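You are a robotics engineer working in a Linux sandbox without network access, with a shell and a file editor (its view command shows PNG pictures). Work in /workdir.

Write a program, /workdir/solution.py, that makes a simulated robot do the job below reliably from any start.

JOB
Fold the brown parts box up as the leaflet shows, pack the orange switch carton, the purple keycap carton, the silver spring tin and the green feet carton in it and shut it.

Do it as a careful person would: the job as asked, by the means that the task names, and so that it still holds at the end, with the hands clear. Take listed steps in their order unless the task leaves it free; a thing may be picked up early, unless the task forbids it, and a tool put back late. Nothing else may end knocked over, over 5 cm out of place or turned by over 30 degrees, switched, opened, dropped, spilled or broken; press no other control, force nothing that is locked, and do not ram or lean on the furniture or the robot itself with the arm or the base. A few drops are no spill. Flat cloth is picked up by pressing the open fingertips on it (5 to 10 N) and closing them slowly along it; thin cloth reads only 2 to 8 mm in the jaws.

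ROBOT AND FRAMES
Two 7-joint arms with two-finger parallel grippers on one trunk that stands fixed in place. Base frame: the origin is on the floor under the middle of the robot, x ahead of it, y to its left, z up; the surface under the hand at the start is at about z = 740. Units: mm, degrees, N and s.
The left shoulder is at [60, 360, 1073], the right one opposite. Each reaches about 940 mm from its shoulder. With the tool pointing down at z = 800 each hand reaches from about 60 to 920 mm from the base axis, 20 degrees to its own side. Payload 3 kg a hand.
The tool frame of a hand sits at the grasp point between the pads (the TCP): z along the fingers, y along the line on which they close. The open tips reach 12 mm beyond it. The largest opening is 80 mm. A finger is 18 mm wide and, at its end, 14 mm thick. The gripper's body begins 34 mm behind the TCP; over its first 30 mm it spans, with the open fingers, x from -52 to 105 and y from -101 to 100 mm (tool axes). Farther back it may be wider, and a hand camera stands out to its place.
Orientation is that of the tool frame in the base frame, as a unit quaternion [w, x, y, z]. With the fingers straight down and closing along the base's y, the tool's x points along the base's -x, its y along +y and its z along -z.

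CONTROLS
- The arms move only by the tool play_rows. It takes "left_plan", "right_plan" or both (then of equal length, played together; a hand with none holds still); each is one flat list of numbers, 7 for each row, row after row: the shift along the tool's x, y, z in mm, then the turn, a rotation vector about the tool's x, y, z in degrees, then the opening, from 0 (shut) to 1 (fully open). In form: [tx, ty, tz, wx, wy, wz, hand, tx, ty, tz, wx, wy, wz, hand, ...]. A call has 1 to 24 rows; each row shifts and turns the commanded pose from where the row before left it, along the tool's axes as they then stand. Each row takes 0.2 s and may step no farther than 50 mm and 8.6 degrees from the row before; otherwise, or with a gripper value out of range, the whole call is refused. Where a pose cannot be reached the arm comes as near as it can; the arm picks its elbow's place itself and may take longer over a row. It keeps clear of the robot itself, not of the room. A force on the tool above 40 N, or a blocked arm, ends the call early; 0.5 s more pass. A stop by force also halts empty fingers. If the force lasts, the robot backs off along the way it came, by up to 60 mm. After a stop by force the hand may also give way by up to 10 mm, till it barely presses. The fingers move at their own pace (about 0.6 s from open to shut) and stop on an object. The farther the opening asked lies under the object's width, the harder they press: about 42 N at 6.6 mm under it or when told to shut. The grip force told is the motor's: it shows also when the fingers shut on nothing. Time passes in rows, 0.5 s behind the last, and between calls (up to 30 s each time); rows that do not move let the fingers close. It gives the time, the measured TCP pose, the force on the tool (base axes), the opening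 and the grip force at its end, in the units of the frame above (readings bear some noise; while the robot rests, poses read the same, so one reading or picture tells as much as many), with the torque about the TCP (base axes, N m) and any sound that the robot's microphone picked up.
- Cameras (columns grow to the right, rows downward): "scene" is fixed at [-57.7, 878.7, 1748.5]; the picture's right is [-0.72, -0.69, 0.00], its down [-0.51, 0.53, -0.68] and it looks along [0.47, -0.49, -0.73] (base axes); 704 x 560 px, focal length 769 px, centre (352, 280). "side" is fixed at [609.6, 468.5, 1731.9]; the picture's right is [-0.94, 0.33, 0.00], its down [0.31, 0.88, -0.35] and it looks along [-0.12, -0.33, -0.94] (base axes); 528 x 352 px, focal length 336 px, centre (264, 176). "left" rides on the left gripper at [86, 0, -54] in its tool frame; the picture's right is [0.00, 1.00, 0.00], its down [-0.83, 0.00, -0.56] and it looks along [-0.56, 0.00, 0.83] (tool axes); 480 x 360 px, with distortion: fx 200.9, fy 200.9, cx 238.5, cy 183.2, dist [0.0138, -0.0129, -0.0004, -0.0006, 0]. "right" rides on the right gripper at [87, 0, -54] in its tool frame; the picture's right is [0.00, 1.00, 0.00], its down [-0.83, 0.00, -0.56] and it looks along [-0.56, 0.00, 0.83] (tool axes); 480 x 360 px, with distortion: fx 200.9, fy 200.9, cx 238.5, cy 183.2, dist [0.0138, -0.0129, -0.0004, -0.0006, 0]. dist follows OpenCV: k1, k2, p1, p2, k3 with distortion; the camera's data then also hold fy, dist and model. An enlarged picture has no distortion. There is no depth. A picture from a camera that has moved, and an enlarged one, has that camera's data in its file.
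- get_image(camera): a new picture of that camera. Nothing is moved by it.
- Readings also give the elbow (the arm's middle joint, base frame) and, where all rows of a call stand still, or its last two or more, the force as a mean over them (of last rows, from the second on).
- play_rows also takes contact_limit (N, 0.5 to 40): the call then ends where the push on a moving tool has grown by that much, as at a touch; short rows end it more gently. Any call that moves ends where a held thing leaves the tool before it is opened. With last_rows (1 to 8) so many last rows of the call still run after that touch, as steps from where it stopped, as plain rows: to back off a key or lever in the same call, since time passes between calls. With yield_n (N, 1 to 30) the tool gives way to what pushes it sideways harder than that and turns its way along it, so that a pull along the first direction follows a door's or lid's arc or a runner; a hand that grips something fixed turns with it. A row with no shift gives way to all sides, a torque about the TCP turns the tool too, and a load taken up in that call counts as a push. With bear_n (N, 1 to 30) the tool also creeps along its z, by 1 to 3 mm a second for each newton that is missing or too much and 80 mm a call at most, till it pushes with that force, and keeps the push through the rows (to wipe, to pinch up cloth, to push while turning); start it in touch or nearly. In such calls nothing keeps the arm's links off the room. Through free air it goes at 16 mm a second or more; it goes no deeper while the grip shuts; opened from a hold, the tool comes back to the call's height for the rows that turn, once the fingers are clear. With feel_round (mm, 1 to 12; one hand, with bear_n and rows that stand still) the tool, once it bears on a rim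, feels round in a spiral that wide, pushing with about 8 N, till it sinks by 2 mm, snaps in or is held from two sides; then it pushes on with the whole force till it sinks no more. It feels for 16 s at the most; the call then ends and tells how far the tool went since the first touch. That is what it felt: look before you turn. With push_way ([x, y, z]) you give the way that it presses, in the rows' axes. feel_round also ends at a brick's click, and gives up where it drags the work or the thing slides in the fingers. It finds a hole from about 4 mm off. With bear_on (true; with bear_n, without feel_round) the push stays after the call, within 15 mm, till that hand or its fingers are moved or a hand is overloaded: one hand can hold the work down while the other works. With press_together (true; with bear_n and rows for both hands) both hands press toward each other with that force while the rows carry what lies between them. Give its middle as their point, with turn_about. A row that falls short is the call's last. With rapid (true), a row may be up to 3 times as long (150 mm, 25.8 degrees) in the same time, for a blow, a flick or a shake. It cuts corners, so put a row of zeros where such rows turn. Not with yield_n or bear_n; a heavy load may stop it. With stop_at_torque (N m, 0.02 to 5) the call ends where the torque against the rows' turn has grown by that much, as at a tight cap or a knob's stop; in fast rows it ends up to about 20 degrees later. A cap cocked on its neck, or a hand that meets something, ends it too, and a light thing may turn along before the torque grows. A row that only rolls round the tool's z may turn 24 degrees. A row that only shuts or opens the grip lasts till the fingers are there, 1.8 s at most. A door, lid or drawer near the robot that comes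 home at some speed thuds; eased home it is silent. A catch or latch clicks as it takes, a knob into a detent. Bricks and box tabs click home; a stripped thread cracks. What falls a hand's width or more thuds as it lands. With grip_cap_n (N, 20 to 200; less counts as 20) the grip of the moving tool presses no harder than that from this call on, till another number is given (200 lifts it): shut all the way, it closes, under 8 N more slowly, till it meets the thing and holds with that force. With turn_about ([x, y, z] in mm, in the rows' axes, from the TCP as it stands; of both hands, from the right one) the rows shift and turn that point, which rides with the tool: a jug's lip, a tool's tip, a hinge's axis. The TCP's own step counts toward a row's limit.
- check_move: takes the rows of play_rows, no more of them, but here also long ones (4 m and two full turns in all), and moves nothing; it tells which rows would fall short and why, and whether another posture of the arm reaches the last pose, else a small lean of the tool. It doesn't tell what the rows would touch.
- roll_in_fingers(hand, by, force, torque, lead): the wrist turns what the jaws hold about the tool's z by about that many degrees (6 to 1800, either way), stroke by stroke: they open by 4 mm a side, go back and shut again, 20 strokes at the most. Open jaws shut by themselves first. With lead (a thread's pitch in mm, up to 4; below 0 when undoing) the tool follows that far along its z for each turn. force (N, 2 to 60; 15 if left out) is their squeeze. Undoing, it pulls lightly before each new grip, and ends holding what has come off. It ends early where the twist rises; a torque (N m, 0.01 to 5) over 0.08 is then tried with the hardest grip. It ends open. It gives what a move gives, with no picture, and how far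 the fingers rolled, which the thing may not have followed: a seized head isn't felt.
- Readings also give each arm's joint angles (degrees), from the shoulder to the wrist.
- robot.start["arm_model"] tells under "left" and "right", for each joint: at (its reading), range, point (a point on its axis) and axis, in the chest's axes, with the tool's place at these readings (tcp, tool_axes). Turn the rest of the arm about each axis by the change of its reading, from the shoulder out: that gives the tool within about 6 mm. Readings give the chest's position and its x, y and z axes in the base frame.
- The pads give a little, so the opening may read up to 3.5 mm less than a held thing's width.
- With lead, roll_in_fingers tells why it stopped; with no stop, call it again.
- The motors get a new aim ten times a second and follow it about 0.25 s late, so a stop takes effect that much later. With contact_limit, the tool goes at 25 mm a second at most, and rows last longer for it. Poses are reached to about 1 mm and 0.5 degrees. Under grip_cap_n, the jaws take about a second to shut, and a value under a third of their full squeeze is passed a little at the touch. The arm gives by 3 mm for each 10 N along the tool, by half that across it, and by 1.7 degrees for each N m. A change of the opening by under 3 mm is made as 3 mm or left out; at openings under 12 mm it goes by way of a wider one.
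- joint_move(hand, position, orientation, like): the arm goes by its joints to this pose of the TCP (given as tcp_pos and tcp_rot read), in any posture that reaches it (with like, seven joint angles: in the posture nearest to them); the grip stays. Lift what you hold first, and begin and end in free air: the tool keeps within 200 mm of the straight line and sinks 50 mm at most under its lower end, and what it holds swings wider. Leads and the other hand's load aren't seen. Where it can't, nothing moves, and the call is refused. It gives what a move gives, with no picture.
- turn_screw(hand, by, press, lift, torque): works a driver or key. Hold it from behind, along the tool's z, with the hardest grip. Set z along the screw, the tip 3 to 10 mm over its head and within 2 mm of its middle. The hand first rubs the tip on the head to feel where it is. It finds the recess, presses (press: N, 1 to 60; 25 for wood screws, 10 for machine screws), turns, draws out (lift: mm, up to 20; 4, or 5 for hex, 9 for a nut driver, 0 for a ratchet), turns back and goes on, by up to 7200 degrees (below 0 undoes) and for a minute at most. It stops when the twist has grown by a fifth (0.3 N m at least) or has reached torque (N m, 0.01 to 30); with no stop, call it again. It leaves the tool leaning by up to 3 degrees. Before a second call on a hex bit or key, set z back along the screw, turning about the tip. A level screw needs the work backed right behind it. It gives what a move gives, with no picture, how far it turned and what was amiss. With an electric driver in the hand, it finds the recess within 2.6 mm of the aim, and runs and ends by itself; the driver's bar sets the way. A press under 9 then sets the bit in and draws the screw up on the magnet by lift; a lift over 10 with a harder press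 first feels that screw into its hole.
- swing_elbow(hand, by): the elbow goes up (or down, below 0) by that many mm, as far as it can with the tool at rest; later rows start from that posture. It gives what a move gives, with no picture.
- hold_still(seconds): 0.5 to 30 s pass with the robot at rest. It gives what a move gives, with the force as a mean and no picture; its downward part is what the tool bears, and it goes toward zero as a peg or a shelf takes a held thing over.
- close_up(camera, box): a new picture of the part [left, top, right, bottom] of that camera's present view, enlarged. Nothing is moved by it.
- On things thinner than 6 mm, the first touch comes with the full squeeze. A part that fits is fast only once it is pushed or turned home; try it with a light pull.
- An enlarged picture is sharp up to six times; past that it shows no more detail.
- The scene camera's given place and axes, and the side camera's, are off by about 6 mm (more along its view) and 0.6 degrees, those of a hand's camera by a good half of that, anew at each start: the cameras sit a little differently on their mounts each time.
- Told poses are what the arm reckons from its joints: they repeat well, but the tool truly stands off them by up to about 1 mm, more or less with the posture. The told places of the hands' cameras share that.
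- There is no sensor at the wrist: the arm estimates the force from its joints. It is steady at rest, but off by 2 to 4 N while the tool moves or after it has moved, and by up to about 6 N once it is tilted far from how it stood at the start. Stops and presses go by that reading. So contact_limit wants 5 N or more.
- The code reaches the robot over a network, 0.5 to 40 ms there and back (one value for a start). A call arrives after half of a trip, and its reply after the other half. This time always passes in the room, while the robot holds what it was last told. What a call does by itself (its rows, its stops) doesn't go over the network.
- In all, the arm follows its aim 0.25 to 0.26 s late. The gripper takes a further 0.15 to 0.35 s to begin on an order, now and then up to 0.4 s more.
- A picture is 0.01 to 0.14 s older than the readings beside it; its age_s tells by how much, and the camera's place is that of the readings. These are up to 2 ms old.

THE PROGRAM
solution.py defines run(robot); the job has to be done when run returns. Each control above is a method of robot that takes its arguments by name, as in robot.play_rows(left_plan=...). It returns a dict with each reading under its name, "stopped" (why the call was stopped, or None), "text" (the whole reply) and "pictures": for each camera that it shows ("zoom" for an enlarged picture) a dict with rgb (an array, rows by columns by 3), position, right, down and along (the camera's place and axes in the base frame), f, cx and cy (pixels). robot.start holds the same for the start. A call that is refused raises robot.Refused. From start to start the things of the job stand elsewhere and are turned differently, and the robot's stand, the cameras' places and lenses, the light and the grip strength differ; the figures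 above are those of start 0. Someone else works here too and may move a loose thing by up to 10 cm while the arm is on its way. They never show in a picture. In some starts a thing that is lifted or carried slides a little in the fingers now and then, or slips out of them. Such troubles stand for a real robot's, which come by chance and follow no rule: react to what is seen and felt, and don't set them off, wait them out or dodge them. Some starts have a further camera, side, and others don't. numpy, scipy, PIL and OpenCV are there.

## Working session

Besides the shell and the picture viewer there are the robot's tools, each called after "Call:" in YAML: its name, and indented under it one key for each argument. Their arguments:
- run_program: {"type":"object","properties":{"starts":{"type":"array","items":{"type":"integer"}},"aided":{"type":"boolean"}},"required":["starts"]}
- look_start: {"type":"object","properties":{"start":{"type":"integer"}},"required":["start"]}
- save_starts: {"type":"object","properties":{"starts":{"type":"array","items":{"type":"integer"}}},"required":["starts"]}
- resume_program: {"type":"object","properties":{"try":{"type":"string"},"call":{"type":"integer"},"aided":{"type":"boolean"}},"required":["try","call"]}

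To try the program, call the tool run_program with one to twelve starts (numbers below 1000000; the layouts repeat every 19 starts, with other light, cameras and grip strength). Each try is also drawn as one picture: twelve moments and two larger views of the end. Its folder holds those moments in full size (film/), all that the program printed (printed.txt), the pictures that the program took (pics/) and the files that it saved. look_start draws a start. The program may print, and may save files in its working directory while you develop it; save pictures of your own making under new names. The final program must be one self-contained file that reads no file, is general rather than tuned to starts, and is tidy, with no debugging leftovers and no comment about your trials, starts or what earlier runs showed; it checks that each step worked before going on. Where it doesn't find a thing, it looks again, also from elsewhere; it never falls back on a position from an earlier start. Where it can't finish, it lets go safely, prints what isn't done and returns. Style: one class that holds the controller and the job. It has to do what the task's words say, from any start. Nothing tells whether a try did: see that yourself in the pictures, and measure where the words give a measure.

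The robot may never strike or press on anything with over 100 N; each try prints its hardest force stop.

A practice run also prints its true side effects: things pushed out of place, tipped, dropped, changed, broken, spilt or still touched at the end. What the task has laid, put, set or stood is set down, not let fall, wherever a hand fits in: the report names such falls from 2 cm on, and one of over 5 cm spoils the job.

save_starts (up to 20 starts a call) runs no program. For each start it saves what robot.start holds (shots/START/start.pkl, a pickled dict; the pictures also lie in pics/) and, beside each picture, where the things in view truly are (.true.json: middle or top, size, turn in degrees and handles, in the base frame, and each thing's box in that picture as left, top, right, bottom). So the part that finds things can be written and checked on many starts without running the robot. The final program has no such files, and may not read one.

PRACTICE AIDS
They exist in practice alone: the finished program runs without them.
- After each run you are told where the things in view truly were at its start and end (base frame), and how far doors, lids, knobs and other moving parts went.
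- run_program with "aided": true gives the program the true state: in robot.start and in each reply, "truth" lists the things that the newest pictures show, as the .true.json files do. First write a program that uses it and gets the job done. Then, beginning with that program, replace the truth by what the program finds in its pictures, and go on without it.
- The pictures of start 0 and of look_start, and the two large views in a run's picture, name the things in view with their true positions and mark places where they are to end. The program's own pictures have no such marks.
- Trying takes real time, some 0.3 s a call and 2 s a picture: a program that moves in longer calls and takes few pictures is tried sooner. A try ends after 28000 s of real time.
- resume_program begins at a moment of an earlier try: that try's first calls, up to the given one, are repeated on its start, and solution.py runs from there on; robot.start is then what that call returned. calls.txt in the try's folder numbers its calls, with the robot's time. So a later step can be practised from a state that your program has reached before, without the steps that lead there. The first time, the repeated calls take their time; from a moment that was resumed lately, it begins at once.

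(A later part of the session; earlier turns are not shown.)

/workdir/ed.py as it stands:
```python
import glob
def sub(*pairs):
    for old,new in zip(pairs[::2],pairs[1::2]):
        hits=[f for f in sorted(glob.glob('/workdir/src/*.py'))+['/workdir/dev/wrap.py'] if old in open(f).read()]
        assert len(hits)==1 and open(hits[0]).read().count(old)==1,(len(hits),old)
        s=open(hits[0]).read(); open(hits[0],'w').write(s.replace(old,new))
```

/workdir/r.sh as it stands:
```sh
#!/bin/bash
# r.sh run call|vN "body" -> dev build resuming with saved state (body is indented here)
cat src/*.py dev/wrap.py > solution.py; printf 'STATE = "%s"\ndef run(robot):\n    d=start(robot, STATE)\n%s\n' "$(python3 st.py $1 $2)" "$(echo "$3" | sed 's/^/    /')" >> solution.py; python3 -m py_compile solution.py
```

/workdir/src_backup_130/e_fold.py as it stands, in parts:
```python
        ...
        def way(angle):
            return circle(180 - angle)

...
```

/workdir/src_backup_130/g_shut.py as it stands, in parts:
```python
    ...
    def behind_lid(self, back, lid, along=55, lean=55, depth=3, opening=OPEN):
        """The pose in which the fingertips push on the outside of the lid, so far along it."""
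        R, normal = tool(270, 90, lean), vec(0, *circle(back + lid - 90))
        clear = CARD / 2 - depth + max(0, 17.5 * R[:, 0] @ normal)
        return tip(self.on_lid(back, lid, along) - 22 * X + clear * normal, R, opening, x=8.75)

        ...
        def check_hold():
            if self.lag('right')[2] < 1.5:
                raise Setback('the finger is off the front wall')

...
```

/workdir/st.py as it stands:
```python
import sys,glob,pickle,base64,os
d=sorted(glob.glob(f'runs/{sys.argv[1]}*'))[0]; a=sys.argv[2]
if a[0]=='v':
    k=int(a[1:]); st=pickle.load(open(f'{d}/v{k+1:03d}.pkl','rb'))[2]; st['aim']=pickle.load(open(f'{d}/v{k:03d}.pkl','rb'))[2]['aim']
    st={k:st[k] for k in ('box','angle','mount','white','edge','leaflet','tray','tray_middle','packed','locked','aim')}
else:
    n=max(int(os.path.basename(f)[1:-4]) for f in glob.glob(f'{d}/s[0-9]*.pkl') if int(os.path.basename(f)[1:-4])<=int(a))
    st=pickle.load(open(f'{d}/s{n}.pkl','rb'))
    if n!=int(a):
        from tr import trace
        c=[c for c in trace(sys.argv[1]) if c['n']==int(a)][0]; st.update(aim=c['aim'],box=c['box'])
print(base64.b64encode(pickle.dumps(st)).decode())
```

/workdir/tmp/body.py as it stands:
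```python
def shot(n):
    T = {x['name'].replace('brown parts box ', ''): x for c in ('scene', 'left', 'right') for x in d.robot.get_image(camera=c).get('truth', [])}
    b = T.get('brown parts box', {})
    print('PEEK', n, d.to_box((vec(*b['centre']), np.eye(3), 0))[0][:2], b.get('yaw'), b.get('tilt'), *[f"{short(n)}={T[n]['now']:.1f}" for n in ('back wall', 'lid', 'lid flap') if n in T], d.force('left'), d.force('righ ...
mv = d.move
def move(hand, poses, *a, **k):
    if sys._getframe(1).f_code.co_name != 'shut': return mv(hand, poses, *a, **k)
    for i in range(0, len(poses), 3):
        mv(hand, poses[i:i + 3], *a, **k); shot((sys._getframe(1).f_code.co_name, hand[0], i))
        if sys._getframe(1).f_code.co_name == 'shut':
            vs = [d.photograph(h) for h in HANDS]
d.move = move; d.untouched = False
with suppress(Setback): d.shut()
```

```bash
cd /workdir; cat src/e_fold.py
```

```text
    def regroup(self):
        """Let go and bring each arm to its own side in its plain posture."""
        self.let_go()
        for hand in HANDS:
            with suppress(Setback):
                self.settle(hand, self.aside(hand))

    # ---------------------------------------------------------------- holding and moving the box

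    @staticmethod
    def reach(hand, pose):
        """How far the wrist is from the shoulder in a base-frame pose; the arm is straight at 719."""
        along = pose[1][:, 2]
        back = vec(60, 360 * HANDS[hand], 1073) - pose[0] + WRIST * along
        return np.hypot(np.linalg.norm(np.cross(back, along)) - 88, back @ along)

    def strain(self, hand, pose, nearest=250):
        """How near a base-frame pose comes to the limits of the arm; over 0 it is hardly within them."""
        reach = self.reach(hand, pose)
        return max(reach - 700, nearest - reach, 3 * (abs(self.wrist(hand, pose)[2]) - 155))

    def pin(self, hand, pose):
        self.approach(hand, pose, 115)
        self.move(hand, [shifted(pose, 4 * Z)])
        free = self.force(hand)[2]
        self.move(hand, [shifted(pose, -0.5 * Z)], 1)
        self.move(hand, [shifted(pose, -9 * Z)], 2)
        push = max(self.force(hand)[2] - free, 10)
        self.nudge(hand, -Z * np.clip(9 * (23 / push - 1), 0, 5), step=2)

    def unpin(self, hand, height=88):
        self.nudge(hand, (self.lag(hand)[2] + 5) * Z, step=3)
        self.rise(hand, height)

    @staticmethod
    def on_side(s, tilt, y=0, lean=0, camera=270):
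        """The pose that pinches the side wall at s, which stands at the angle `tilt`."""
        out, up = 25 * circle(tilt)
        return tip((s * (96.5 + out), y, CARD / 2 + up), rot(Y, s * (90 - tilt)) @ tool(camera, 90, lean), 0)

    @staticmethod
    def on_front(camera=0):
        return tip((0, -58.2, 27), tool(camera), 0)

    def pinch(self, hand, pose, thickness=CARD, opening=48, press=0):
        """Come down along the fingers round a wall, grip it and press it down by `press`."""
        back = shifted(pose, -35 * pose[1][:, 2], opening)
        self.approach(hand, back)
        self.move(hand, [back, shifted(pose, 0, opening)], 25)
        self.move(hand, [pose])
        if not max(0.6, thickness - 4) < self.width(hand) < thickness + 4:
            raise Setback('the fingers missed the card')
        if press:
            self.move(hand, [shifted(pose, -press * Z)], 1.5)

    def unpinch(self, hand, opening=40, press=0):
        if press:
            self.nudge(hand, press * Z)
        self.nudge(hand, opening=opening)
        self.nudge(hand, -40 * self.aim[hand][1][:, 2])
        self.rise(hand)

    def is_at(self, place):
        return np.abs(self.box[:2] - place[:2]).max() < 15 and abs(wrap(self.box[2] - place[2])) < 6

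    def slide(self, place, grips, thickness):
        """Slide the box toward a place by the (hand, pose) that gets it farthest, clear of leaflet and tray."""
        middle = vec(0, 45, 0)
        a, b = self.at(middle), self.at(middle, place)
        stations = []
        for t in np.linspace(0, 1, 31):
            yaw = self.box[2] + t * wrap(place[2] - self.box[2])
            box = vec(*(a + (b - a) * t - rot(Z, yaw) @ middle)[:2], yaw)
            corners = np.vstack(self.panels(box, self.angle))
            dodge = vec(min(0, self.leaflet - corners[:, 0].max()), max(0, self.tray + 12 - corners[:, 1].min()), 0)
            stations.append(box + dodge * min(1, 6 * t))

        def within_reach(grip):
            hand, pose = grip
            return list(itertools.takewhile(lambda box: self.strain(hand, self.to_base(pose, box)) < 0, stations))

        hand, pose = grip = max(grips, key=lambda grip: len(within_reach(grip)))
        way = within_reach(grip)
        if len(way) < 2:
            raise Impasse('the box is out of reach')
        self.stand_aside(other(hand))
        self.pinch(hand, pose, thickness)
        self.play({hand: [self.to_base(shifted(pose, 3 * Z), box) for box in way]}, 15)
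        self.box = way[-1]
        self.unpinch(hand, press=-3)

    def slide_by_side(self, place):
        sides = [(name, s) for name, s in (('left', -1), ('right', 1)) if self.angle[f'{name} side'] > 60]
        self.slide(place, [(hand, self.on_side(s, self.angle[f'{name} side'], camera=camera))
                           for name, s in sides for hand in (name, other(name)) for camera in (270, 90)], CARD)

    def slide_by_front(self, place):
        self.slide(place, [(hand, self.on_front(camera)) for hand in ('right', 'left') for camera in (0, 180)], 10)

    # ---------------------------------------------------------------- folding

    def stand_up(self, names):
        """Raise and crease one of these flat panels, with the hands in the roles that give them most room."""
        role = self.choose_role(names)
        self.tried.append(role)
        holder = other(role.worker)
        self.stand_aside(holder)
        self.hover(role.worker, self.waiting(role), 130)
        if self.angle[role.name] < 28:
            self.pin(holder, self.pinning(role, 68))
            self.angle[role.name] = 42
            self.lift_edge(role)
            self.unpin(holder, 30)
        self.pin(holder, self.pinning(role, 30))
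        self.angle[role.name] = 81 if 'side' in role.name else 90
        self.crease(role)
        self.unpin(holder)

    def choose_role(self, names):
        """The best way to raise one of these panels that the arms can take; it leaves them in the posture for it."""
        for swing in (55, 0):
            self.spread_elbows(swing)
            for role in self.roles(names):
                if self.can_play(self.rehearsal(role)):
                    return role
        raise Impasse(f'the arms cannot get at the {" or the ".join(names)}')

    def roles(self, names):
        """The ways to raise these panels, the best first. The holder can only slant while nothing stands."""
        stances = [(0, 0)]
        if max(self.angle.values()) < 60:
            stances += [(slant, y) for slant in (60, -60) for y in (0, 35, -35)]
        roles = [Role(name, worker, camera, slant, y if 'side' in name else 182) for name in names
                 for worker in HANDS for camera in (270, 90) for slant, y in stances]
        roles = [role for role in roles if not role.slant or abs(self.pinning(role, 68)[0][1]) < 40]
        return sorted(roles, key=self.room, reverse=True)

    def rehearsal(self, role):
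        """The chief poses of raising a panel in order, each with its hand."""
        worker, holder = role.worker, other(role.worker)
        moves = [(holder, self.to_box(self.aside(holder))), (worker, shifted(self.waiting(role), 118 * Z))]
        if self.angle[role.name] < 28:
            clear = shifted(self.on_edge(role, role.length + 45, 0), 76 * Z)
            moves += [(holder, shifted(self.pinning(role, 68), 70 * Z)), (holder, self.pinning(role, 68)),
                      (worker, clear), (worker, self.on_edge(role, role.length + 6, 0)),
                      (worker, self.on_edge(role, 0, 45, 6, 44)), (worker, clear)]
        return moves + [(holder, self.pinning(role, 30)), (worker, shifted(self.beside(role, 10), 56 * Z)),
                        (worker, self.beside(role)), (worker, self.on_face(role, 160)),
                        (worker, shifted(self.on_face(role, 75), 40 * Z))]

    def room(self, role):
        """How well a role suits: arms apart and well within their limits, a free table, not tried in vain."""
        moves = [(hand, self.to_base(pose)) for hand, pose in self.rehearsal(role)]
        last = dict(moves[:-1])
        arms = [np.linspace((60, 360 * side), (last[hand][0] - WRIST * last[hand][1][:, 2])[:2], 20)
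                for hand, side in HANDS.items()]
        apart = np.linalg.norm(arms[0][:, None] - arms[1], axis=2).min()
        strain = max(self.strain(hand, pose, 330) for hand, pose in moves)
        landing = self.at(self.on_edge(role, role.length + 60, 0)[0])
        crowded = max(0, self.edge + 10 - landing[0], self.tray + 15 - landing[1], landing[0] + 60 - self.leaflet)
        repeats = sum(1 + (tried[:2] == role[:2]) + (tried == role) for tried in self.tried if tried.name == role.name)
        cramped = 3 * max(0, 50 - apart) + 3 * max(0, strain) + 0.1 * max(strain, -100) + 10 * crowded
        skew = 0.3 * abs(role.slant) + 0.3 * abs(role.y) + 0.1 * abs(self.wrist(*moves[1])[2])
        return apart + 2 * self.angle[role.name] - cramped - skew - 25 * repeats

    def waiting(self, role):
        camera = role.camera if self.angle[role.name] < 28 else role.outward
        return tip((role.sign * 195, role.y, 0), tool(camera), OPEN)

    @staticmethod
    def pinning(role, x):
        """The pose in which the holder's fingertips touch the flat card, x from its middle on the far side."""
        away = role.outward + 180 + role.slant
        y = min(role.y, 164)
        x, lean = (62, 21) if role.slant else (x, 15)
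        spot = vec(-role.sign * x, y + 42 * heading(away)[1], CARD + 8.5 * circle(lean)[1])
        return tip(spot, tool(away, away, lean), 48)

    @staticmethod
    def on_edge(role, out, up, lean=2.5, opening=OPEN):
        """The pose in which the worker's outer pad is so far out from the panel's crease and so high."""
        spot = role.crease + vec(role.sign * out, 0, up)
        return pad(spot, tool(role.camera, role.outward, lean), opening, role.outward)

    @staticmethod
    def on_face(role, angle):
        """The pose in which the worker's shut fingers push on the outside of the panel at this angle."""
        out, (c, n) = heading(role.outward), circle(angle)
        spot = role.crease + vec(0, 4, CARD / 2) + (37 if 'side' in role.name else 31) * (c * out + n * Z)
        return against(spot, n * out - c * Z, tool(role.outward, role.outward, 15))

    @staticmethod
    def beside(role, off=0):
        """The pose in which the worker's shut fingers stand just under the edge of the half-raised panel."""
        spot = role.crease + vec(role.sign * (role.length + 2 + off), 4, CARD / 2 + 0.4 * role.length)
        return against(spot, heading(role.outward), tool(role.outward, role.outward, 15))

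    def lift_edge(self, role):
        """Press a pad against the edge of a flat panel and carry the edge up round its crease, twice."""
        hand, s, length, at = role.worker, role.sign, role.length, partial(self.on_edge, role)

        def arc(radius, angles, **how):
            return [at(radius * circle(a)[0], table + radius * circle(a)[1], **how) for a in angles]

        self.hover(hand, at(length + 45, 0))
        self.move(hand, [at(length + 6, 15), at(length + 6, 5)])
        self.move(hand, [at(length + 6, -1.5)], 1)
        table = self.lag(hand)[2] - 1.5
        radius = length - 4.5
        self.move(hand, [at(length + 6, table - 1), at(radius, table - 1)], 1)
        radius -= np.clip(1.3 * (4.8 - s * self.lag(hand)[0]), 0, 4)
        self.move(hand, [at(radius, table + up) for up in (-1, -1, 1, 3)] + arc(radius, range(8, 41, 4)), 5)
        narrow = {'lean': 6, 'opening': 44}
        self.move(hand, [at(length + 7, 30)] + [at(length + 7, up, **narrow) for up in (30, 30, 8)], 8)
        radius = length - 5.5
        self.move(hand, [at(length + 6, table + 3, **narrow)], 3)
        for _ in range(4):
            self.move(hand, [at(radius, table + 3, **narrow)], 2)
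            if s * self.lag(hand)[0] > 1.2:
                break
            self.box[:2] = self.at(-2 * s * X)[:2]
        self.move(hand, arc(radius, range(8, 81, 4), **narrow), 3)
        self.wait(4)
        self.move(hand, arc(radius + 3, (70, 60, 50), **narrow) + [at(length + 5, 0.7 * length, **narrow)], 8)
        self.hover(hand, at(length + 45, 0, opening=0))

    def crease(self, role):
        """Push a raised panel well past upright and hold it there, so that it springs back to upright."""
        hand, peak = role.worker, 140 if 'side' in role.name else 154
        self.hover(hand, self.beside(role, 10))
        self.move(hand, [shifted(self.beside(role, 10), 25 * Z), self.beside(role)])
        self.move(hand, [self.on_face(role, angle) for angle in np.linspace(38, peak, 16)], 6)
        self.wait(7)
        self.move(hand, [self.on_face(role, angle) for angle in np.linspace(peak, 75, 10)], 10)
        self.rise(hand)

    def fold_ears(self, side):
        """Pinch each ear of a side and turn it in round its crease, while the other hand holds the other side."""
        s, holder = -HANDS[side], other(side)
        c, n = circle(83)
        up, inward = vec(s * c, 0, n), vec(-s * n, 0, c)

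        def at(t, angle, opening=0, back=0):
            along = t * Y * circle(angle)[0] + inward * circle(angle)[1]
            R = np.column_stack([-along, np.cross(up, along), -up])
            return tip(vec(s * 96.5, t * 58, CARD / 2) + 39 * along + (32 + back) * up, R, opening)

        self.spread_elbows(55)
        self.pinch(holder, self.on_side(-s, 77), press=3)
        for t, name in ((-1, f'{side} front ear'), (1, f'{side} back ear')):
            start = self.angle[name]
            if start < 65:
                self.pinch(side, at(t, start), opening=32)
                self.angle[name] = 85
                self.move(side, [at(t, a) for a in np.linspace(start, 145, 19)[1:]])
                self.wait(8)
                self.move(side, [at(t, a) for a in np.linspace(145, 85, 9)[1:]])
                self.unpinch(side, 28)
        self.unpinch(holder, press=3)

    def rock(self, hand, grip, wall, peak, rest):
        """Tip the box over the crease of a long wall by `peak` for a while; the wall then springs back to `rest`.

        The hand bears down over that crease and drags it on, so the box rolls over even if it turns in the fingers.
        """
        _, crease, azimuth, _ = PANELS[wall]
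        grip = shifted(grip, 7 * Z)

        def tipped(t, push=1):
            R = rot(heading(azimuth + 90), t * peak)
            drag, press = np.interp(t, (0.5, 1), (0, 14)), np.interp(t, (0.05, 0.25, 0.75, 1), (0, 6, 6, 3))
            return crease + R @ (grip[0] - crease) + push * (drag * heading(azimuth) - press * Z), R @ grip[1], 0

        way = np.linspace(0, 1, round(peak / 5) + 1)
        self.pinch(hand, grip)
        self.angle[wall] = rest
        self.move(hand, [tipped(t) for t in way[1:]])
        self.wait(8)
        self.move(hand, [tipped(t, 0) for t in way[-2::-1]])
        self.unpinch(hand)

    def start_front_wall(self):
        self.rock('right', self.on_side(1, 88, y=-44, lean=30), 'front wall', 59, 30)

    @staticmethod
    def astride(y, z, opening, lean=0):
        """The pose with a finger on each side of the front wall and the inner pad's end at (y, z)."""
        return pad((50, y, z), tool(0, 270, lean), opening, 90)

    def rolling(self, total, wall, off=0, opening=None):
        """The pose in which a pad bears on the inner wall when the three front creases add up to `total`."""
        def way(angle):
            return circle(180 - angle)

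        radius = np.interp(total, [28, 60, 100, 130, 160, 190, 215, 270], [26, 33, 36, 32, 31, 34, 39, 41])
        lean, normal = np.interp(total, [190, 250], [25, 0]), -way(total + 90)
        y, z = (vec(-61.5, 1.5) + 49.3 * way(wall) + 6.7 * way((wall + total) / 2) + radius * way(total)
                + normal * (off + 1.5 + max(0, -13.5 * circle(lean) @ normal)))
        return self.astride(y, z, opening or (48 if total < 190 else min(48, (y + 65) / circle(lean)[0])), lean)

    def way_to_roll(self):
        """The poses that lead to where rolling begins, and the front wall's angle and the creases' total there.

        An inner wall that already hangs over would drag the ears along, so then the outer finger first stands it up.
        """
        wall, hook = self.angle['front wall'], self.angle['wall top'] + self.angle['inner wall']
        if wall + hook < 55:
            return [self.astride(y, 32, 48, 25) for y in (-180, -160)], 28, 28
        if hook < 88:
            return [self.rolling(wall + hook, wall, off, 68) for off in (25, 12, 3)], wall, wall + hook
        out, up = 49.3 * circle(wall)
        spots = [(-69.5 - out, up - 10, OPEN)] + [(-64.5, 38, opening) for opening in range(80, 47, -4)]
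        return [pad((50, y, z), tool(0, 270, 25), opening, 270) for y, z, opening in spots], 89, 190

    def lock_front_wall(self):
        """Roll front wall, wall top and inner wall over the ears with one finger, then press the tabs home."""
        entry, wall, bent = self.way_to_roll()
        totals = np.arange(max(bent, 40), 246, 5)
        upright = np.clip(bent + 2 * (89 - wall), bent + 10, max(200, bent + 20))
        walls = 89 - (89 - wall) * np.clip((upright - totals) / (upright - bent), 0, 1) ** 1.35
        self.pinch('left', self.on_side(-1, 88, y=10, lean=30), press=3)
        self.approach('right', entry[0], 88 if bent < 55 else 100)
        self.angle.update(LOCKED)
        self.move('right', entry, 45 if bent < 55 else 10)
        self.move('right', list(map(self.rolling, totals, walls)), 5, may_lose=True)
        if any(self.press_tabs() for _ in range(3)):
            self.locked = LOCKED
            self.move('right', [self.astride(-44, 14, 28)], 4, may_lose=True)
        else:
            self.move('right', [self.rolling(total, 89, 12, OPEN) for total in range(245, 184, -15)], 8, may_lose=True)
        self.unpinch('left', press=3)
        self.hover('left', self.to_box(self.lookout('left')))
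        self.rise('right')

    def press_tabs(self):
        """Squeeze the double wall upright, ease the grip so that the pads can slide, and bear down on its top.

        The hand rises while it squeezes, which keeps the tabs from digging into the floor.
        """
        self.clicks = 0
        self.move('right', [self.astride(-40, 11, 26)] * 4, 3, may_lose=True)
        for z in range(12, 28, 3):
            self.move('right', [self.astride(-58, z, 0)] * 5, 3, may_lose=True)
            if self.width('right') < 11:
                break
        else:
            return False
        self.wait(1)
        eased = max(0, min(self.width('right'), 9.4) - 1.3)
        self.nudge('right', opening=eased, may_lose=True)
        self.move('right', [shifted(self.astride(-58, 4, 0), 0, eased)], 1.5, may_lose=True)
        for _ in range(8):
            self.nudge('right', -2 * Z, step=1, may_lose=True)
            if self.force('right')[2] > 26:
                break
        return self.clicks > 0

    @staticmethod
    def on_lid(back, lid, along=113):
        """The point so far along the lid when back wall and lid are folded by these angles."""
        return vec(0, *(vec(61.5, 1.5) + 49 * circle(back) + along * circle(back + lid)))

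    def fold_back_wall(self):
        self.stand_aside('right')
        self.rock('left', self.on_side(-1, 89, y=36, lean=-35), 'back wall', 92, 40)

    def crease_flap(self):
        """Take the flap between the fingers and turn it over, while swinging the lid open by it."""
        def bite(lid, flap, opening=0, back=0):
            crease = vec(-45, 61.5, 1.5) + 161 * vec(0, *circle(lid))
            return tip(crease + (24 + back) * vec(0, *circle(flap)), tool(180, 90, 90 - flap), opening)

        lid = self.angle['back wall'] + 0.7 * self.angle['lid']
        flap = sum(self.angle[name] for name in ('back wall', 'lid', 'lid flap'))
        self.stand_aside('left')
        self.pinch('right', self.on_front(), 10, 40)
        self.hover('left', bite(lid, flap, OPEN, 70), 230)
        self.move('left', [bite(lid, flap, OPEN, back) for back in (70, 0)], 20)
        self.move('left', [bite(lid, flap)])
        if self.width('left') < 0.6:
            raise Setback('the fingers missed the flap')
        self.angle.update({'back wall': 15, 'lid': 0, 'lid flap': 60})
        self.move('left', [bite(*angles) for angles in np.linspace((lid, flap), (8, 110), 16)[1:]])
        self.wait(5)
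        self.move('left', [bite(*angles) for angles in np.linspace((8, 110), (16, 78), 7)[1:]])
        self.unpinch('left')
        self.unpinch('right')

    def seat_tabs(self):
        """Press on the inner edge of the wall top over both tabs, which every grip on that wall draws up a little."""
        self.stand_aside('left')
        self.pin('right', tip((0, -50.5, 51), tool(270), OPEN))
        self.wait(3)
        if self.lag('right')[2] < 6:
            raise Setback('the fingers missed the wall top')
        self.angle.update({'wall top': 90, 'inner wall': 89.5})
        self.unpin('right')

    def standing(self, *names, least):
        return lambda: all(self.angle[name] > least for name in names)

    def bring(self, place):
        slide = self.slide_by_front if self.locked else self.slide_by_side
        self.achieve('slide the box into place', partial(self.is_at, place), partial(slide, place))

    @property
    def across(self):
        """The place where the right hand has the front of the box and the left hand the lid."""
        return vec(max(500, self.edge + 140), max(150, self.tray + 135), -25)

    def fold_walls(self):
        sides = ['left side', 'right side']
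        place = vec(min(max(490, self.edge + 175), self.leaflet - 265), max(200, self.tray + 180), -90)
        self.achieve('raise a side', lambda: max(self.angle[name] for name in sides) > 70,
                     lambda: self.stand_up(sides), 6)
        for name in sides:
            self.bring(place)
            self.achieve(f'raise the {name}', self.standing(name, least=70), partial(self.stand_up, [name]))
        for side in HANDS:
            self.bring(place)
            self.achieve(f'fold the {side} ears in', self.standing(f'{side} front ear', f'{side} back ear', least=64),
                         partial(self.fold_ears, side))
        self.achieve('start the front wall', self.standing('front wall', least=22), self.start_front_wall)
        self.bring(place)
        self.achieve('lock the front wall', lambda: self.locked, self.lock_front_wall)

    def fold_lid(self):
        self.bring(self.across)
        self.achieve('fold the back wall', self.standing('back wall', least=30), self.fold_back_wall)
        self.achieve('fold the flap', self.standing('lid flap', least=40), self.crease_flap)
        for name in ('left lid wing', 'right lid wing'):
            self.bring(vec(max(455, self.edge + 85), max(180, self.tray + 175), -90))
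            self.achieve(f'raise the {name}', self.standing(name, least=84), partial(self.stand_up, [name]))
        self.bring(self.across)
        self.achieve('seat the tabs', self.standing('wall top', least=85), self.seat_tabs)
```

```bash
cd /workdir; cat src/f_pack.py dev/wrap.py; cat dg.sh; ls | tail -50
```

```text
    # ---------------------------------------------------------------- packing

    def look_down(self, spot, camera):
        self.travel({'right': (vec(*spot[:2], TABLE + 210) + 70 * heading(camera), tool(camera), OPEN)}, 130)
        return self.photograph('right')

    def find_part(self, name):
        """Look for a part where it was last, on the tray, in the box and round about, till it is seen lying flat."""
        spots = [self.tray_middle, self.box[:2], (420, -60), (650, -60), (420, -300), (650, -300)]
        if name in self.seen:
            spots.insert(0, np.clip(self.seen[name][:2], (420, -300), (650, 170)))
        for spot in spots:
            views = [self.look_down(spot, camera) for camera in (180, 270)]
            place = self.search_part(views, name, vec(*spot))
            if place is not None and len(self.missed) < 2:
                return place
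            views.append(self.look_down(spot, 360))
            pose = self.search_upset(views, name, vec(*spot))
            if pose:
                self.lay_out(name, views, *pose)
                raise Setback(f'the {name} first had to be laid out flat')
        raise Impasse(f'the {name} was not found')

    def best_grip(self, name, views, middle, R):
        """The grip from above on a part lying any way that best clears the box and the other parts."""
        places = {part: self.search_part(views, part, middle[:2]) for part in PARTS if part != name}
        solids = self.panels(self.box, self.angle)
        solids += [top_face(part, *place) for part, place in places.items() if place is not None]
        edges = np.vstack([np.linspace(a, b, 40) for solid in solids for a, b in itertools.combinations(solid, 2)])
        spans = list(zip(R.T, PARTS[name].size))
        if not PARTS[name].hues:
            spans += [(heading(azimuth), PARTS[name].size[0]) for azimuth in range(0, 180, 20)]
        point = vec(*middle[:2], max(middle[2] - 3, body(name, middle, R)[:, 2].max() - 33, TABLE + 8))
        choices = []
        for (axis, span), margin in itertools.product(spans, (30, 18, 8)):
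            camera = wrap(2 * np.degrees(np.arctan2(-axis[0], axis[1])), 540) / 2
            pose = tip(point, tool(camera), min(OPEN, span + margin))
            x, y, z = ((edges - pose[0]) @ pose[1]).T
            fingers = (np.abs(x) < 11) & (np.abs(y) < pose[2] / 2 + np.interp(z, (-34, TIP), (26, 15))) & (z < TIP)
            clashes = (fingers | (np.abs(x) < 22) & (np.abs(y) < 102) & (z < -34)).sum()
            repeats = sum(abs(pose[1][:, 1] @ missed[1][:, 1]) > 0.9 for missed in self.missed)
            awkward = 40 * axis[2] ** 2 + 40 / (pose[2] - span) + 2 * (span < 27)
            choices.append((3 * clashes ** 0.5 + 3 * repeats + awkward, pose))
        return min(choices, key=lambda choice: choice[0])[1]

    def lower(self, pose, step=5):
        """Come down to a base-frame pose or till something is touched. Gives the height that is left."""
        self.play({'right': [pose]}, step, may_touch=True, contact_limit=9)
        return self.measured('right')[0][2] - pose[0][2]

    def release(self):
        self.nudge('right', opening=min(OPEN, self.width('right') + 8))
        self.rise('right', 100)

    def lay_out(self, name, views, middle, R):
        """Take a part that stands, leans or is hemmed in to a free spot, and lean it over there if it may stand."""
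        tin = not PARTS[name].hues
        grip = self.best_grip(name, views, middle, R)
        spot = self.free_spot([*views, self.look_down(self.tray_middle, 270)], middle, on_tray=tin)
        self.seen[name] = middle
        self.missed.append(grip)
        self.travel({'right': grip}, 130)
        self.play({'right': [shifted(grip, 35 * Z)]})
        if self.lower(grip) > 7:
            raise Setback(f'the fingers cannot get round the {name}')
        self.nudge('right', opening=0)
        if self.width('right') < 13:
            raise Setback(f'the fingers missed the {name}')
        self.missed, self.seen[name] = [], spot
        if self.width('right') < 27:
            down = tip(spot + 50 * Z, tool(315, 225, 42), 0)
        else:
            down = tip(spot + 7 * Z, tool(315, 135, 48 if tin or abs(R[2, 2]) < 0.7 else 0), 0)
        self.travel({'right': down}, grip[0][2] + 75 - TABLE)
        self.play({'right': [(vec(*down[0][:2], TABLE + 65), down[1], 0)]}, 25)
        self.lower(down, 4)
        self.nudge('right', opening=OPEN)
        self.nudge('right', -50 * down[1][:, 2], step=15)
        self.rise('right', 130)

    def pick(self, name):
        """Come down on a part, looking again on the way, and grip it. Gives the pose of the grip."""
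        width = PARTS[name].size[1]
        self.seen[name] = place = self.find_part(name)
        camera = wrap(2 * (place[2] if PARTS[name].hues else self.box[2]), 540) / 2

        def grip(up=0.0, opening=width + 13):
            turn = wrap(2 * (place[2] - camera)) / 2 if PARTS[name].hues else 0
            return tip((*place[:2], place[3] + 9 + up), tool(camera + turn), opening)

        self.missed.append(grip())
        for up in (85, 30):
            self.travel({'right': grip(up)}, 0)
            self.play({'right': [grip(up)]})
            seen = self.fit_part([self.photograph('right')], name, place)
            if seen is None and len(self.missed) == 1:
                raise Setback(f'the {name} has moved')
            place = place if seen is None else seen
        self.play({'right': [grip(30)]})
        if self.lower(grip()) > 3:
            raise Setback(f'the fingers cannot get round the {name}')
        self.play({'right': [grip(opening=0)]})
        if not self.holds(name):
            raise Setback(f'the fingers missed the {name}')
        self.missed = []
        return grip(opening=0)

    def holds(self, name):
        return -5 < self.width('right') - PARTS[name].size[1] < 2

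    def set_down(self, name):
        """Take the held part over the front wall, at once down to where a fall does no harm, and into its place."""
        (x, y), turn = PARTS[name].place, PARTS[name].turn

        def at(y, up):
            return tip((x, y, CARD + 9 + up), tool(turn), 0)

        self.approach('right', at(-105, 60), 84)
        if not self.holds(name):
            raise Setback(f'the {name} has slipped')
        self.move('right', [at(y - 12, 60), at(y, 58), at(y, 40)])
        left = self.lower(self.to_base(at(y, 6)))
        if left > 5:
            raise Setback(f'something is in the way of the {name}')
        if left < 1.5:
            self.move('right', [at(y, -1)], 2)
        self.release()

    def pack(self, name):
        self.packed.discard(name)
        self.stand_aside('left')
        grip = self.pick(name)
        try:
            self.set_down(name)
        except Setback:
            if self.width('right') > 13:
                self.travel({'right': grip}, 90)
                self.lower(shifted(grip, -5 * Z), 4)
                self.release()
            self.seen[name] = self.measured('right')[0]
            raise
        self.seen[name] = self.own_place(name)
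        self.nudge('right', opening=OPEN)
        place = self.fit_part([self.photograph('right')], name, self.own_place(name))
        if place is not None:
            self.seen[name] = place
            self.packed.add(name)

    def own_place(self, name):
        return vec(*self.at((*PARTS[name].place, 0))[:2], self.box[2] + PARTS[name].turn, TABLE + CARD)

    def is_packed(self, name):
        return name in self.packed and np.linalg.norm(self.seen[name][:2] - self.own_place(name)[:2]) < 8


# ---- development wrapper
import builtins, pickle, sys, traceback
np.set_printoptions(precision=1, suppress=True, linewidth=200)
LOG = open('log.txt', 'w'); TRACE = open('trace.pkl', 'wb')
def print(*a): builtins.print(f'#{D.n if D else 0}', *a, file=LOG, flush=True)
D = None
def short(n): return ''.join(w[0] for w in n.split()) if ' ' in n else n
class Dev(BoxPacker):
    keys = (); n = 0; k = 0; carrying = None; step = ''
    def pick(s, name):
        s.carrying = None; r = super().pick(name); s.carrying = name; return r
    def achieve(s, what, *a, **k):
        s.step = what; super().achieve(what, *a, **k)
    def call(s, control, **a):
        s.n += 1; r = super().call(control, **a)
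        if r.get('heard'): print('HEARD', r['heard'])
        odd = [k for k in r if k not in s.robot.start and k not in ('heard', 'truth', 'stopped') and k not in s.keys and control != 'check_move']
        odd = [k for k in odd if 'joints allow' not in k and 'stopped in' not in k and 'mean' not in k and k != 'taken']
        if odd: s.keys = (*s.keys, *odd); print('KEY', [(k, str(r[k])[:150]) for k in odd])
        f = sys._getframe(1); who = []
        while f: who.append(f.f_code.co_name); f = f.f_back
        pickle.dump(dict(n=s.n, control=control, args=a, who=[w for w in who if w not in ('call', 'play', 'move', 'nudge', 'travel')][:3], aim=dict(s.aim), box=s.box,
                         reply={k: v for k, v in r.items() if k not in ('pictures', 'truth', 'text')}, text=r['text'][:1500] if control != 'get_image' else ''), TRACE); TRACE.flush()
        if control == 'get_image':
            for t in r.get('truth', []):
                name = t['name'].replace('brown parts box ', ''); old = s.T.get(name)
                if old and 'now' not in t and 'brown' not in t['name'] and np.linalg.norm(vec(*t['centre']) - old['centre']) > 12 and (t['name'] != s.carrying or t.get('tilt', 0) % 180 > 3) and t['name'] not in s.packed: print('MOVED', name[:6], vec(*old['centre']), vec(*t['centre']), t.get('yaw'), t.get('tilt'))
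                s.T[name] = t
        return r
    def true_box(s):
        b = s.T.get('brown parts box')
        if not b: return vec(0, 0, 0), {}
        return vec(*b['centre'][:2], b['yaw']), {n: s.T[n]['now'] for n in CREASES if n in s.T}
    def photograph(s, hand):
        v = super().photograph(hand); s.k += 1; s.last_k = s.k
        keep = {k: (v[k].round().astype('u1') if k == 'rgb' else v[k]) for k in ('hand', 'K', 'eye', 'axes', 'rgb', 'hidden')}
        pickle.dump((keep, s.T, s.state()), open(f'v{s.k:03d}.pkl', 'wb'))
        return v
    def state(s): return {k: v for k, v in vars(s).items() if k not in ('robot', 'readings', 'T', 'tried') and not callable(v)}
    def report(s, t):
        b, a = s.true_box(); e = s.box - b; e[2] = wrap(e[2])
        ch = [f"{short(n)}={a[n]:.0f}" + (f"/{s.angle[n]:.0f}" if abs(a[n] - s.angle[n]) > 5 else '') for n in a if abs(a[n] - s.shown.get(n, 0)) > 6 or abs(a[n] - s.angle[n]) > 10]
        s.shown = {**s.shown, **a}
        odd = np.abs(e).max() > 3 or s.tal[0] < .8 * s.tal[1]
        if odd or ch or not s.step.startswith('pack'): print(f"v{s.k} {short(s.step or t)} {s.box.round().astype(int).tolist()}".replace(', ', ','), f'ERR {e} {s.tal}' if odd else '', *ch)
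    def fit_box(s, *a, **k):
        r = super().fit_box(*a, **k); s.tal = r[2]; s.fitted = r[0]; return r
    def survey(s):
        super().survey(); s.report('survey'); pickle.dump({k: getattr(s, k) for k in KEEP}, open(f's{s.n}.pkl', 'wb')); print('table', s.edge, s.leaflet, s.tray, s.tray_middle)
    def inspect(s, *a):
        super().inspect(*a); s.report('insp')
        pickle.dump({k: getattr(s, k) for k in KEEP}, open(f's{s.n}.pkl', 'wb'))
    def approach(s, hand, *a, **k):
        u = s.untouched; s.fitted = s.box
        try: super().approach(hand, *a, **k)
        finally:
            d = s.fitted - s.box if u else 0
            if u and (s.tal[0] < .6 * s.tal[1] or np.linalg.norm(d) > 2.7): print('  appr', hand[0], f'v{s.k}', d, s.tal)
    def pinch(s, hand, *a, **k):
        try: super().pinch(hand, *a, **k)
        finally:
            if VERB: print('  pinch', hand[0], s.width(hand), s.lag(hand))
    def lift_edge(s, r):
        print('  lift', r.worker[0], short(r.name), *r[2:]) if len(s.tried) < 2 or [t.name for t in s.tried].count(r.name) > 1 or r.worker not in r.name else 0; super().lift_edge(r)
    def play(s, ways, *a, **k):
        super().play(ways, *a, **k)
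        for h in ways:
            if VERB > 1:
                T = {x['name'].replace('brown parts box ', ''): x for c in CAMS for x in s.robot.get_image(camera=c).get('truth', [])}
                b = T.get('brown parts box')
                print(h[0], s.to_box(s.aim[h])[0] + TIP * s.to_box(s.aim[h])[1][:, 2], 'lag', s.lag(h), s.width(h), *[f"{short(n)}={T[n]['now']:.1f}" for n in WATCH if n in T], tabpos(T), *([vec(*b['centre'], b['yaw'], b['tilt']).astype(int)] if b and BOX else []))
            p, R, _ = s.measured(h); e = np.linalg.norm(rotvec(R.T @ s.aim[h][1])); d = p - s.aim[h][0]
            if e > 2.5 or np.linalg.norm(d[:2]) > 7 or not -5 < d[2] < 14: print('  OFF', h[0], sys._getframe(2).f_code.co_name, d, f'{e:.1f}')
KEEP = ('box', 'angle', 'mount', 'white', 'edge', 'leaflet', 'tray', 'tray_middle', 'packed', 'locked', 'aim')
def tabpos(T):
    if not all(n in T and n in WATCH for n in ('front wall', 'wall top', 'inner wall')): return ''
    a = np.cumsum([T[n]['now'] for n in ('front wall', 'wall top', 'inner wall')])
    return 'tab %.2f %.2f' % tuple(vec(-61.5, 1.5) + sum(l * circle(180 - x) for l, x in zip((49.3, 6.7, 48.3), a)))
BOX = 0; VERB = 0; CAMS = (); WATCH = ()
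def verb(watch=(), cams=('right',)): globals().update(VERB=2, WATCH=watch, CAMS=cams if watch else ())
def start(robot, state=None):
    global D
    D = Dev(robot); D.T = {}; D.shown = {}; D.tal = (1, 1)
    if state: vars(D).update(pickle.loads(__import__('base64').b64decode(state))); D.tried = []
    return D
def peek(d, t=''):
    r = d.robot.get_image(camera='scene'); T = {x['name'].replace('brown parts box ', ''): x for x in r.get('truth', [])}
    b = T.get('brown parts box', {})
    print('PEEK', t, b.get('centre'), b.get('yaw'), b.get('tilt'), *[f"{short(n)}={T[n]['now']:.0f}" for n in ('back wall', 'lid', 'lid flap', 'left lid wing', 'right lid wing') if n in T])

def true_part(s, name):
    t = s.T.get(name)
    return vec(*t['centre'][:2], t['yaw'] + (0 if name[0] == 'o' else 90), t['foot_top_z'][0]), t.get('tilt')
def fit_part(s, views, name, place):
    r = BoxPacker.fit_part(s, views, name, place)
    if name in s.T and not getattr(s, 'quiet', 0):
        t, tilt = true_part(s, name); e = (vec(*place) if r is None else r) - t; e[2] = wrap(2 * e[2]) / 2 * (name[0] != 's')
        if r is None or np.abs(e).max() > 2.5 or tilt % 180: print(f'  part {name[:3]} v{s.k}', 'NONE' if r is None else '', e, f'tilt {tilt}' if tilt else '')
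    return r
Dev.fit_part = fit_part

def named(letter): return next(n for n in PARTS if n[0] == letter)
def drop(d, letter, where, height, lean=0, toward=0, shots=(), turn=None):
    """pick a part and let it fall at where(part's place)"""
    name = named(letter); d.untouched = False; d.stand_aside('left'); g = d.pick(name); d.carrying = None
    xy = np.asarray(where(g[0][:2]), float)[:2]; az = d.wrist('right', g)[0]
    if lean > 55:
        d.nudge('right', opening=d.width('right') + 12); d.play({'right': [(g[0] + 2 * Z, tool(az, az, 20), d.aim['right'][2])]}); d.nudge('right', opening=0)
    az = az if turn is None else turn; pose = vec(*xy, TABLE + height), tool(az, az + toward, lean), 0
    d.travel({'right': pose}, 110); d.play({'right': [pose]}, 20); d.nudge('right', opening=OPEN); d.nudge('right', -50 * pose[1][:, 2]); d.rise('right', 150)
    for c in shots:
        d.travel({'right': (vec(xy[0] + 20, xy[1] - 15, TABLE + 210) + 70 * heading(c), tool(c), OPEN)}, 130); d.photograph('right')
    if not shots: d.photograph('right')
    t = d.T[name]; print('DROP', letter, f'v{d.k}', t['centre'], t['yaw'], t['tilt'])
def at_part(d, letter, off): return lambda p: vec(*d.T[named(letter)]['centre'][:2]) + off
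S4 = (360, 270, 180, 90)
def search_upset(s, views, name, near):
    r = BoxPacker.search_upset(s, views, name, near); t = s.T[name]
    print(f'  upset {name[:3]} v{s.k}', *([r[0] - t['centre'], 'tilt %.0f/%d' % (np.degrees(np.arccos(abs(r[1][2, 2]))), t['tilt'])] if r else ['NONE']))
    return r
def best_grip(s, name, *a):
    s.quiet = True; g = BoxPacker.best_grip(s, name, *a); s.quiet = False; print('  grip', round(s.wrist('right', g)[0]), g[2], 'z', round(g[0][2] - 752)); return g
def search_part(s, views, name, near):
    q = getattr(s, 'quiet', 0); s.quiet = True; r = BoxPacker.search_part(s, views, name, near); s.quiet = q
    if not q and name in s.T:
        t, tilt = true_part(s, name)
        if r is None or tilt % 180 or np.abs((r - t)[[0, 1, 3]]).max() > 3: print(f'  flat {name[:3]} v{s.k}', 'NONE' if r is None else (r - t)[[0, 1, 3]], f'tilt {tilt}')
    return r
Dev.search_upset = search_upset; Dev.best_grip = best_grip; Dev.search_part = search_part
def packed(d, letter):
    name = named(letter); d.packed.discard(name); d.seen[name] = d.measured('right')[0]; d.missed = []
    try: d.achieve('pack ' + letter, lambda: d.is_packed(name), partial(d.pack, name), 6)
    except Impasse as e: print('IMPASSE', e)
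    t = d.T[name]; print('END', letter, d.to_box((vec(*t['centre']), np.eye(3), 0))[0], t['tilt'])
#!/bin/bash
# dg.sh RUNPREFIX: short digest of dev logs
for d in runs/$1*; do echo "== ${d#runs/}: $(grep -v "^#[0-9]* *\(table\|HEARD click\|part \|grip\)" $d/log.txt | grep ":\|ERR\|OFF\|appr\|MOVED\|HEARD\|packed and\|[a-z]w=[0-9]*/\|lf=[0-9]*/" | grep -v "ftbw.*bw=-*0/4\|stfw.*fw=-*0/[23]\|fw=[23][0-9]/\(89\|90\)\|bw=4[0-9]/1[5-8] lf=[0-9]*$\|OFF r press_tabs" | cut -c1-130 | tr '\n' '|')"; done
__pycache__
b.sh
dev
dg.sh
dry.py
ed.py
geo.py
l1.sh
l2.sh
lg.sh
m.sh
pics
r.sh
runs
shots
solution.py
solution_102.py
solution_105.py
solution_113.py
src
src_backup_090
src_backup_101
src_backup_105
src_backup_113
src_backup_130
st.py
st.sh
start0
t.py
tmp
tools_montage.py
topview.py
tr.py
v_tmp.py
vt.py
zm.py
```

```bash
cd /workdir; cat > tmp/e1.py <<'EOF'
from ed import sub
sub("""        self.move('left', [self.behind_lid(*station, depth=2, opening=32) for station in way], 12)
        check_hold()
""", """        self.move('left', [self.behind_lid(*station, depth=2, opening=32) for station in way], 12)
        self.move('left', [self.behind_lid(*way[-1], depth=2)] * 6)
        check_hold()
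""")
EOF
PYTHONPATH=$PYTHONPATH:. python3 tmp/e1.py; ./r.sh 130_start6005 583 "$(cat tmp/body.py)"
```

```text
(no output)
```

Call:
resume_program:
  try: "130_start6005"
  call: 583
  aided: true

```text
start 6005: the program ran to its end; ended at 1002 s after 104 calls; force stops 0; side effects: none; picture: runs/134_start6005/film.png
truly, at the start (base frame, mm): brown parts box middle [487.0, 187.0, 741.0], turned 44.0 degrees; orange switch carton middle [433.0, -98.0, 754.0], turned -7.0 degrees; brown parts box inside top [486.0, 189.0, 743.0], turned 44.0 degrees; purple keycap carton middle [514.0, -190.0, 753.0], turned -14.0 degrees; silver spring tin middle [415.0, -172.0, 753.0], turned -10.0 degrees; green feet carton middle [532.0, -116.0, 753.0], turned -4.0 degrees; blue order tray middle [471.0, -144.0, 746.0], turned -10.0 degrees; brown parts box right side middle [574.0, 272.0, 741.0], turned to 0.0 degrees (shut 90.0, open 0.0); brown parts box back wall middle [427.0, 249.0, 741.0], turned to -0.0 degrees (shut 90.0, open 0.0); brown parts box right back ear middle [514.0, 333.0, 741.0], turned to 0.0 degrees (shut 90.0, open 0.0); brown parts box front wall middle [547.0, 126.0, 741.0], turned to -0.0 degrees (shut 90.0, open 0.0); brown parts box right front ear middle [635.0, 209.0, 741.0], turned to -0.0 degrees (shut 90.0, open 0.0); brown parts box wall top middle [567.0, 106.0, 741.0], turned to -0.0 degrees (shut 90.0, open 0.0); brown parts box inner wall middle [586.0, 86.0, 741.0], turned to -0.0 degrees (shut 90.0, open 0.0); brown parts box left front ear middle [461.0, 40.0, 741.0], turned to -0.0 degrees (shut 90.0, open 0.0); brown parts box lid middle [371.0, 308.0, 741.0], turned to -0.0 degrees (shut 90.0,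 open 0.0)
truly, at the end (base frame, mm): brown parts box middle [499.0, 150.0, 741.0], turned -24.0 degrees; orange switch carton middle [511.0, 174.0, 753.0], turned 156.0 degrees; brown parts box inside top [500.0, 151.0, 743.0], turned -24.0 degrees; purple keycap carton middle [490.0, 132.0, 752.0], turned -24.0 degrees; silver spring tin middle [556.0, 124.0, 752.0], turned -9.0 degrees; green feet carton middle [442.0, 177.0, 752.0], turned -114.0 degrees; brown parts box lid middle [502.0, 156.0, 787.0], turned to 95.4 degrees (shut 90.0, open 0.0); brown parts box back wall middle [525.0, 207.0, 766.0], turned to 87.6 degrees (shut 90.0, open 0.0); brown parts box wall top middle [475.0, 97.0, 791.0], turned to 89.6 degrees (shut 90.0, open 0.0); brown parts box left back ear middle [460.0, 232.0, 766.0], turned to 89.4 degrees (shut 90.0, open 0.0); brown parts box left lid wing middle [417.0, 192.0, 769.0], turned to 90.1 degrees (shut 90.0, open 0.0); brown parts box left side middle [411.0, 189.0, 766.0], turned to 89.8 degrees (shut 90.0, open 0.0); brown parts box lid flap middle [479.0, 104.0, 764.0], turned to 84.2 degrees (shut 90.0, open 0.0); brown parts box inner wall middle [477.0, 100.0, 766.0], turned to 89.5 degrees (shut 90.0, open 0.0); brown parts box front wall middle [474.0, 94.0, 766.0], turned to 89.4 degrees (shut 90.0, open 0.0); brown parts box right back ear middle [586.0, 175.0, 766.0], turned to 89.4 degrees (shut 90.0, open 0.0)
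truly, parts that move: brown parts box right side turns from 90 (shut) to 0 (open) degrees: 0 at the start, 0 to 89.2 on the way, 89.2 at the end; brown parts box back wall turns from 90 (shut) to 0 (open) degrees: -0 at the start, -0 to 90.5 on the way, 87.6 at the end; brown parts box right back ear turns from 90 (shut) to 0 (open) degrees: 0 at the start, 0 to 90.1 on the way, 89.4 at the end; brown parts box front wall turns from 90 (shut) to 0 (open) degrees: -0 at the start, -0 to 89.9 on the way, 89.4 at the end; brown parts box right front ear turns from 90 (shut) to 0 (open) degrees: -0 at the start, -0 to 89.6 on the way, 89.6 at the end; brown parts box wall top turns from 90 (shut) to 0 (open) degrees: -0 at the start, -0 to 89.7 on the way, 89.6 at the end; brown parts box inner wall turns from 90 (shut) to 0 (open) degrees: -0 at the start, -0 to 89.7 on the way, 89.5 at the end; brown parts box left front ear turns from 90 (shut) to 0 (open) degrees: -0 at the start, -0 to -0 on the way, -0 at the end
```

```bash
cd /workdir; cat runs/134_start6005/log.txt | cut -c1-170; grep PEEK runs/133*/log.txt | cut -c1-150
```

```text
#11 PEEK ('shut', 'r', 0) [-0.2 -2.3] -25.0 0 bw=90.5 lid=46.8 lf=56.9 [4.7 1.7 2.9] [-0.3 -0.1  0.4]
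#14 PEEK ('shut', 'l', 0) [-0.7 -3.6] -25.0 0 bw=90.5 lid=59.1 lf=56.9 [4.3 3.2 4.5] [ 0.  -0.1  0.2]
#17 PEEK ('shut', 'r', 0) [-0.7 -3.6] -25.0 0 bw=90.5 lid=59.7 lf=59.2 [4.5 2.6 3.8] [0.2 0.4 0.1]
#20 PEEK ('shut', 'r', 0) [-0.7 -3.6] -25.0 0 bw=90.1 lid=61.2 lf=73.5 [4.7 2.4 2.2] [-0.1 -0.8  1.9]
#23 PEEK ('shut', 'r', 3) [-1.2 -2.7] -24.0 0 bw=89.6 lid=62.5 lf=85.8 [4.4 3.3 1. ] [ 1.6 -1.7  1.2]
#26 PEEK ('shut', 'r', 6) [-1.2 -2.7] -24.0 0 bw=88.0 lid=64.6 lf=98.2 [4.7 4.5 1.6] [ 0.6 -2.3  0.6]
#29 PEEK ('shut', 'r', 9) [-0.7 -1.4] -24.0 0 bw=87.4 lid=65.3 lf=112.6 [4.4 5.  2. ] [ 0.  -3.2  0.8]
#32 PEEK ('shut', 'r', 12) [-0.7 -1.4] -24.0 0 bw=87.4 lid=65.4 lf=118.2 [4.6 4.4 1.8] [ 1.  -3.2  0.9]
#36 PEEK ('shut', 'l', 0) [-0.7 -1.4] -24.0 0 bw=89.5 lid=73.0 lf=119.4 [ 2.5  1.1 10.6] [-1.  -1.8 -1.4]
#39 PEEK ('shut', 'r', 0) [-0.7 -1.4] -24.0 0 bw=89.6 lid=76.8 lf=97.8 [4.7 2.6 2.5] [-0.5 -0.2 -0.6]
#42 PEEK ('shut', 'r', 3) [-0.2 -2.3] -24.0 0 bw=89.6 lid=77.0 lf=97.8 [4.5 2.3 2.6] [0.2 0.8 0.9]
#45 PEEK ('shut', 'l', 0) [-1.2 -2.7] -24.0 0 bw=87.5 lid=86.2 lf=92.0 [4.4 0.8 1.4] [-0.3  0.9  1. ]
#48 PEEK ('shut', 'l', 0) [-1.2 -2.7] -24.0 0 bw=87.3 lid=90.8 lf=88.6 [4.4 0.9 1.6] [-0.3  0.9  0.9]
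#51 PEEK ('shut', 'l', 0) [-1.2 -2.7] -24.0 0 bw=87.9 lid=92.4 lf=87.3 [3.  1.5 5.8] [-0.5  0.6  0.5]
#54 PEEK ('shut', 'l', 0) [-1.2 -2.7] -24.0 0 bw=87.9 lid=94.8 lf=84.9 [3.1 1.6 7. ] [-0.5  0.6  0.5]
#10 PEEK ('shut', 'r', 0) [-0.7 -1.4] -25.0 0 bw=90.5 lid=49.6 lf=57.3 [4.5 0.7 3.2] [-1.3  0.1 -0.3]
#13 PEEK ('shut', 'l', 0) [ 1.8 -9.1] -25.0 0 bw=90.5 lid=52.8 lf=56.9 [3.6 2.  4.2] [-1.6  0.1 -0.3]
#16 PEEK ('shut', 'r', 0) [  2.2 -10. ] -25.0 0 bw=90.4 lid=53.4 lf=78.8 [4.  1.7 3.6] [ 0.6 -1.8  1.4]
#19 PEEK ('shut', 'r', 0) [ 1.8 -9.1] -25.0 0 bw=89.6 lid=55.9 lf=90.4 [4.4 1.8 0.5] [ 0.4 -0.8  1.2]
#22 PEEK ('shut', 'r', 3) [ 2.7 -8.6] -24.0 0 bw=88.6 lid=58.4 lf=97.9 [4.4 2.1 0.8] [ 0.3 -1.9  1.7]
#25 PEEK ('shut', 'r', 6) [ 2.3 -7.7] -24.0 0 bw=87.9 lid=59.8 lf=109.5 [4.2 2.5 0.8] [ 0.3 -1.5  2. ]
#28 PEEK ('shut', 'r', 9) [ 2.3 -7.7] -24.0 0 bw=87.3 lid=61.1 lf=119.9 [5.5 3.1 3. ] [-0.2 -1.7  1.5]
#31 PEEK ('shut', 'r', 12) [ 2.3 -7.7] -24.0 0 bw=87.4 lid=61.0 lf=124.9 [5.6 3.  3.3] [-0.5 -2.3  1.5]
#35 PEEK ('shut', 'l', 0) [ 2.3 -7.7] -24.0 0 bw=89.3 lid=69.3 lf=127.8 [ 2.8  2.1 11.3] [-0.8 -1.9 -1.6]
#38 PEEK ('shut', 'r', 0) [ 2.3 -7.7] -24.0 0 bw=89.4 lid=73.7 lf=98.2 [3.8 1.  4.9] [-0.8 -0.2 -0.2]
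#41 PEEK ('shut', 'r', 3) [ 2.3 -7.7] -24.0 0 bw=89.1 lid=74.3 lf=97.9 [4.4 1.2 3.8] [-0.2 -1.1 -0.5]
#44 PEEK ('shut', 'l', 0) [ 2.3 -7.7] -24.0 0 bw=88.9 lid=82.6 lf=95.0 [4.5 0.9 4.2] [-0.1 -1.3 -0.2]
#47 PEEK ('shut', 'l', 0) [ 2.3 -7.7] -24.0 0 bw=87.8 lid=89.5 lf=89.8 [3.3 2.1 2.1] [ 0.2 -1.1  0. ]
#50 PEEK ('shut', 'l', 0) [ 2.3 -7.7] -24.0 0 bw=87.9 lid=92.5 lf=87.2 [3.6 2.3 3.5] [ 0.1 -1.1 -0.2]
#53 PEEK ('shut', 'l', 0) [ 2.3 -7.7] -24.0 0 bw=88.0 lid=94.1 lf=85.7 [2.1 0.7 7.4] [ 0.2 -1.1 -0.1]
```

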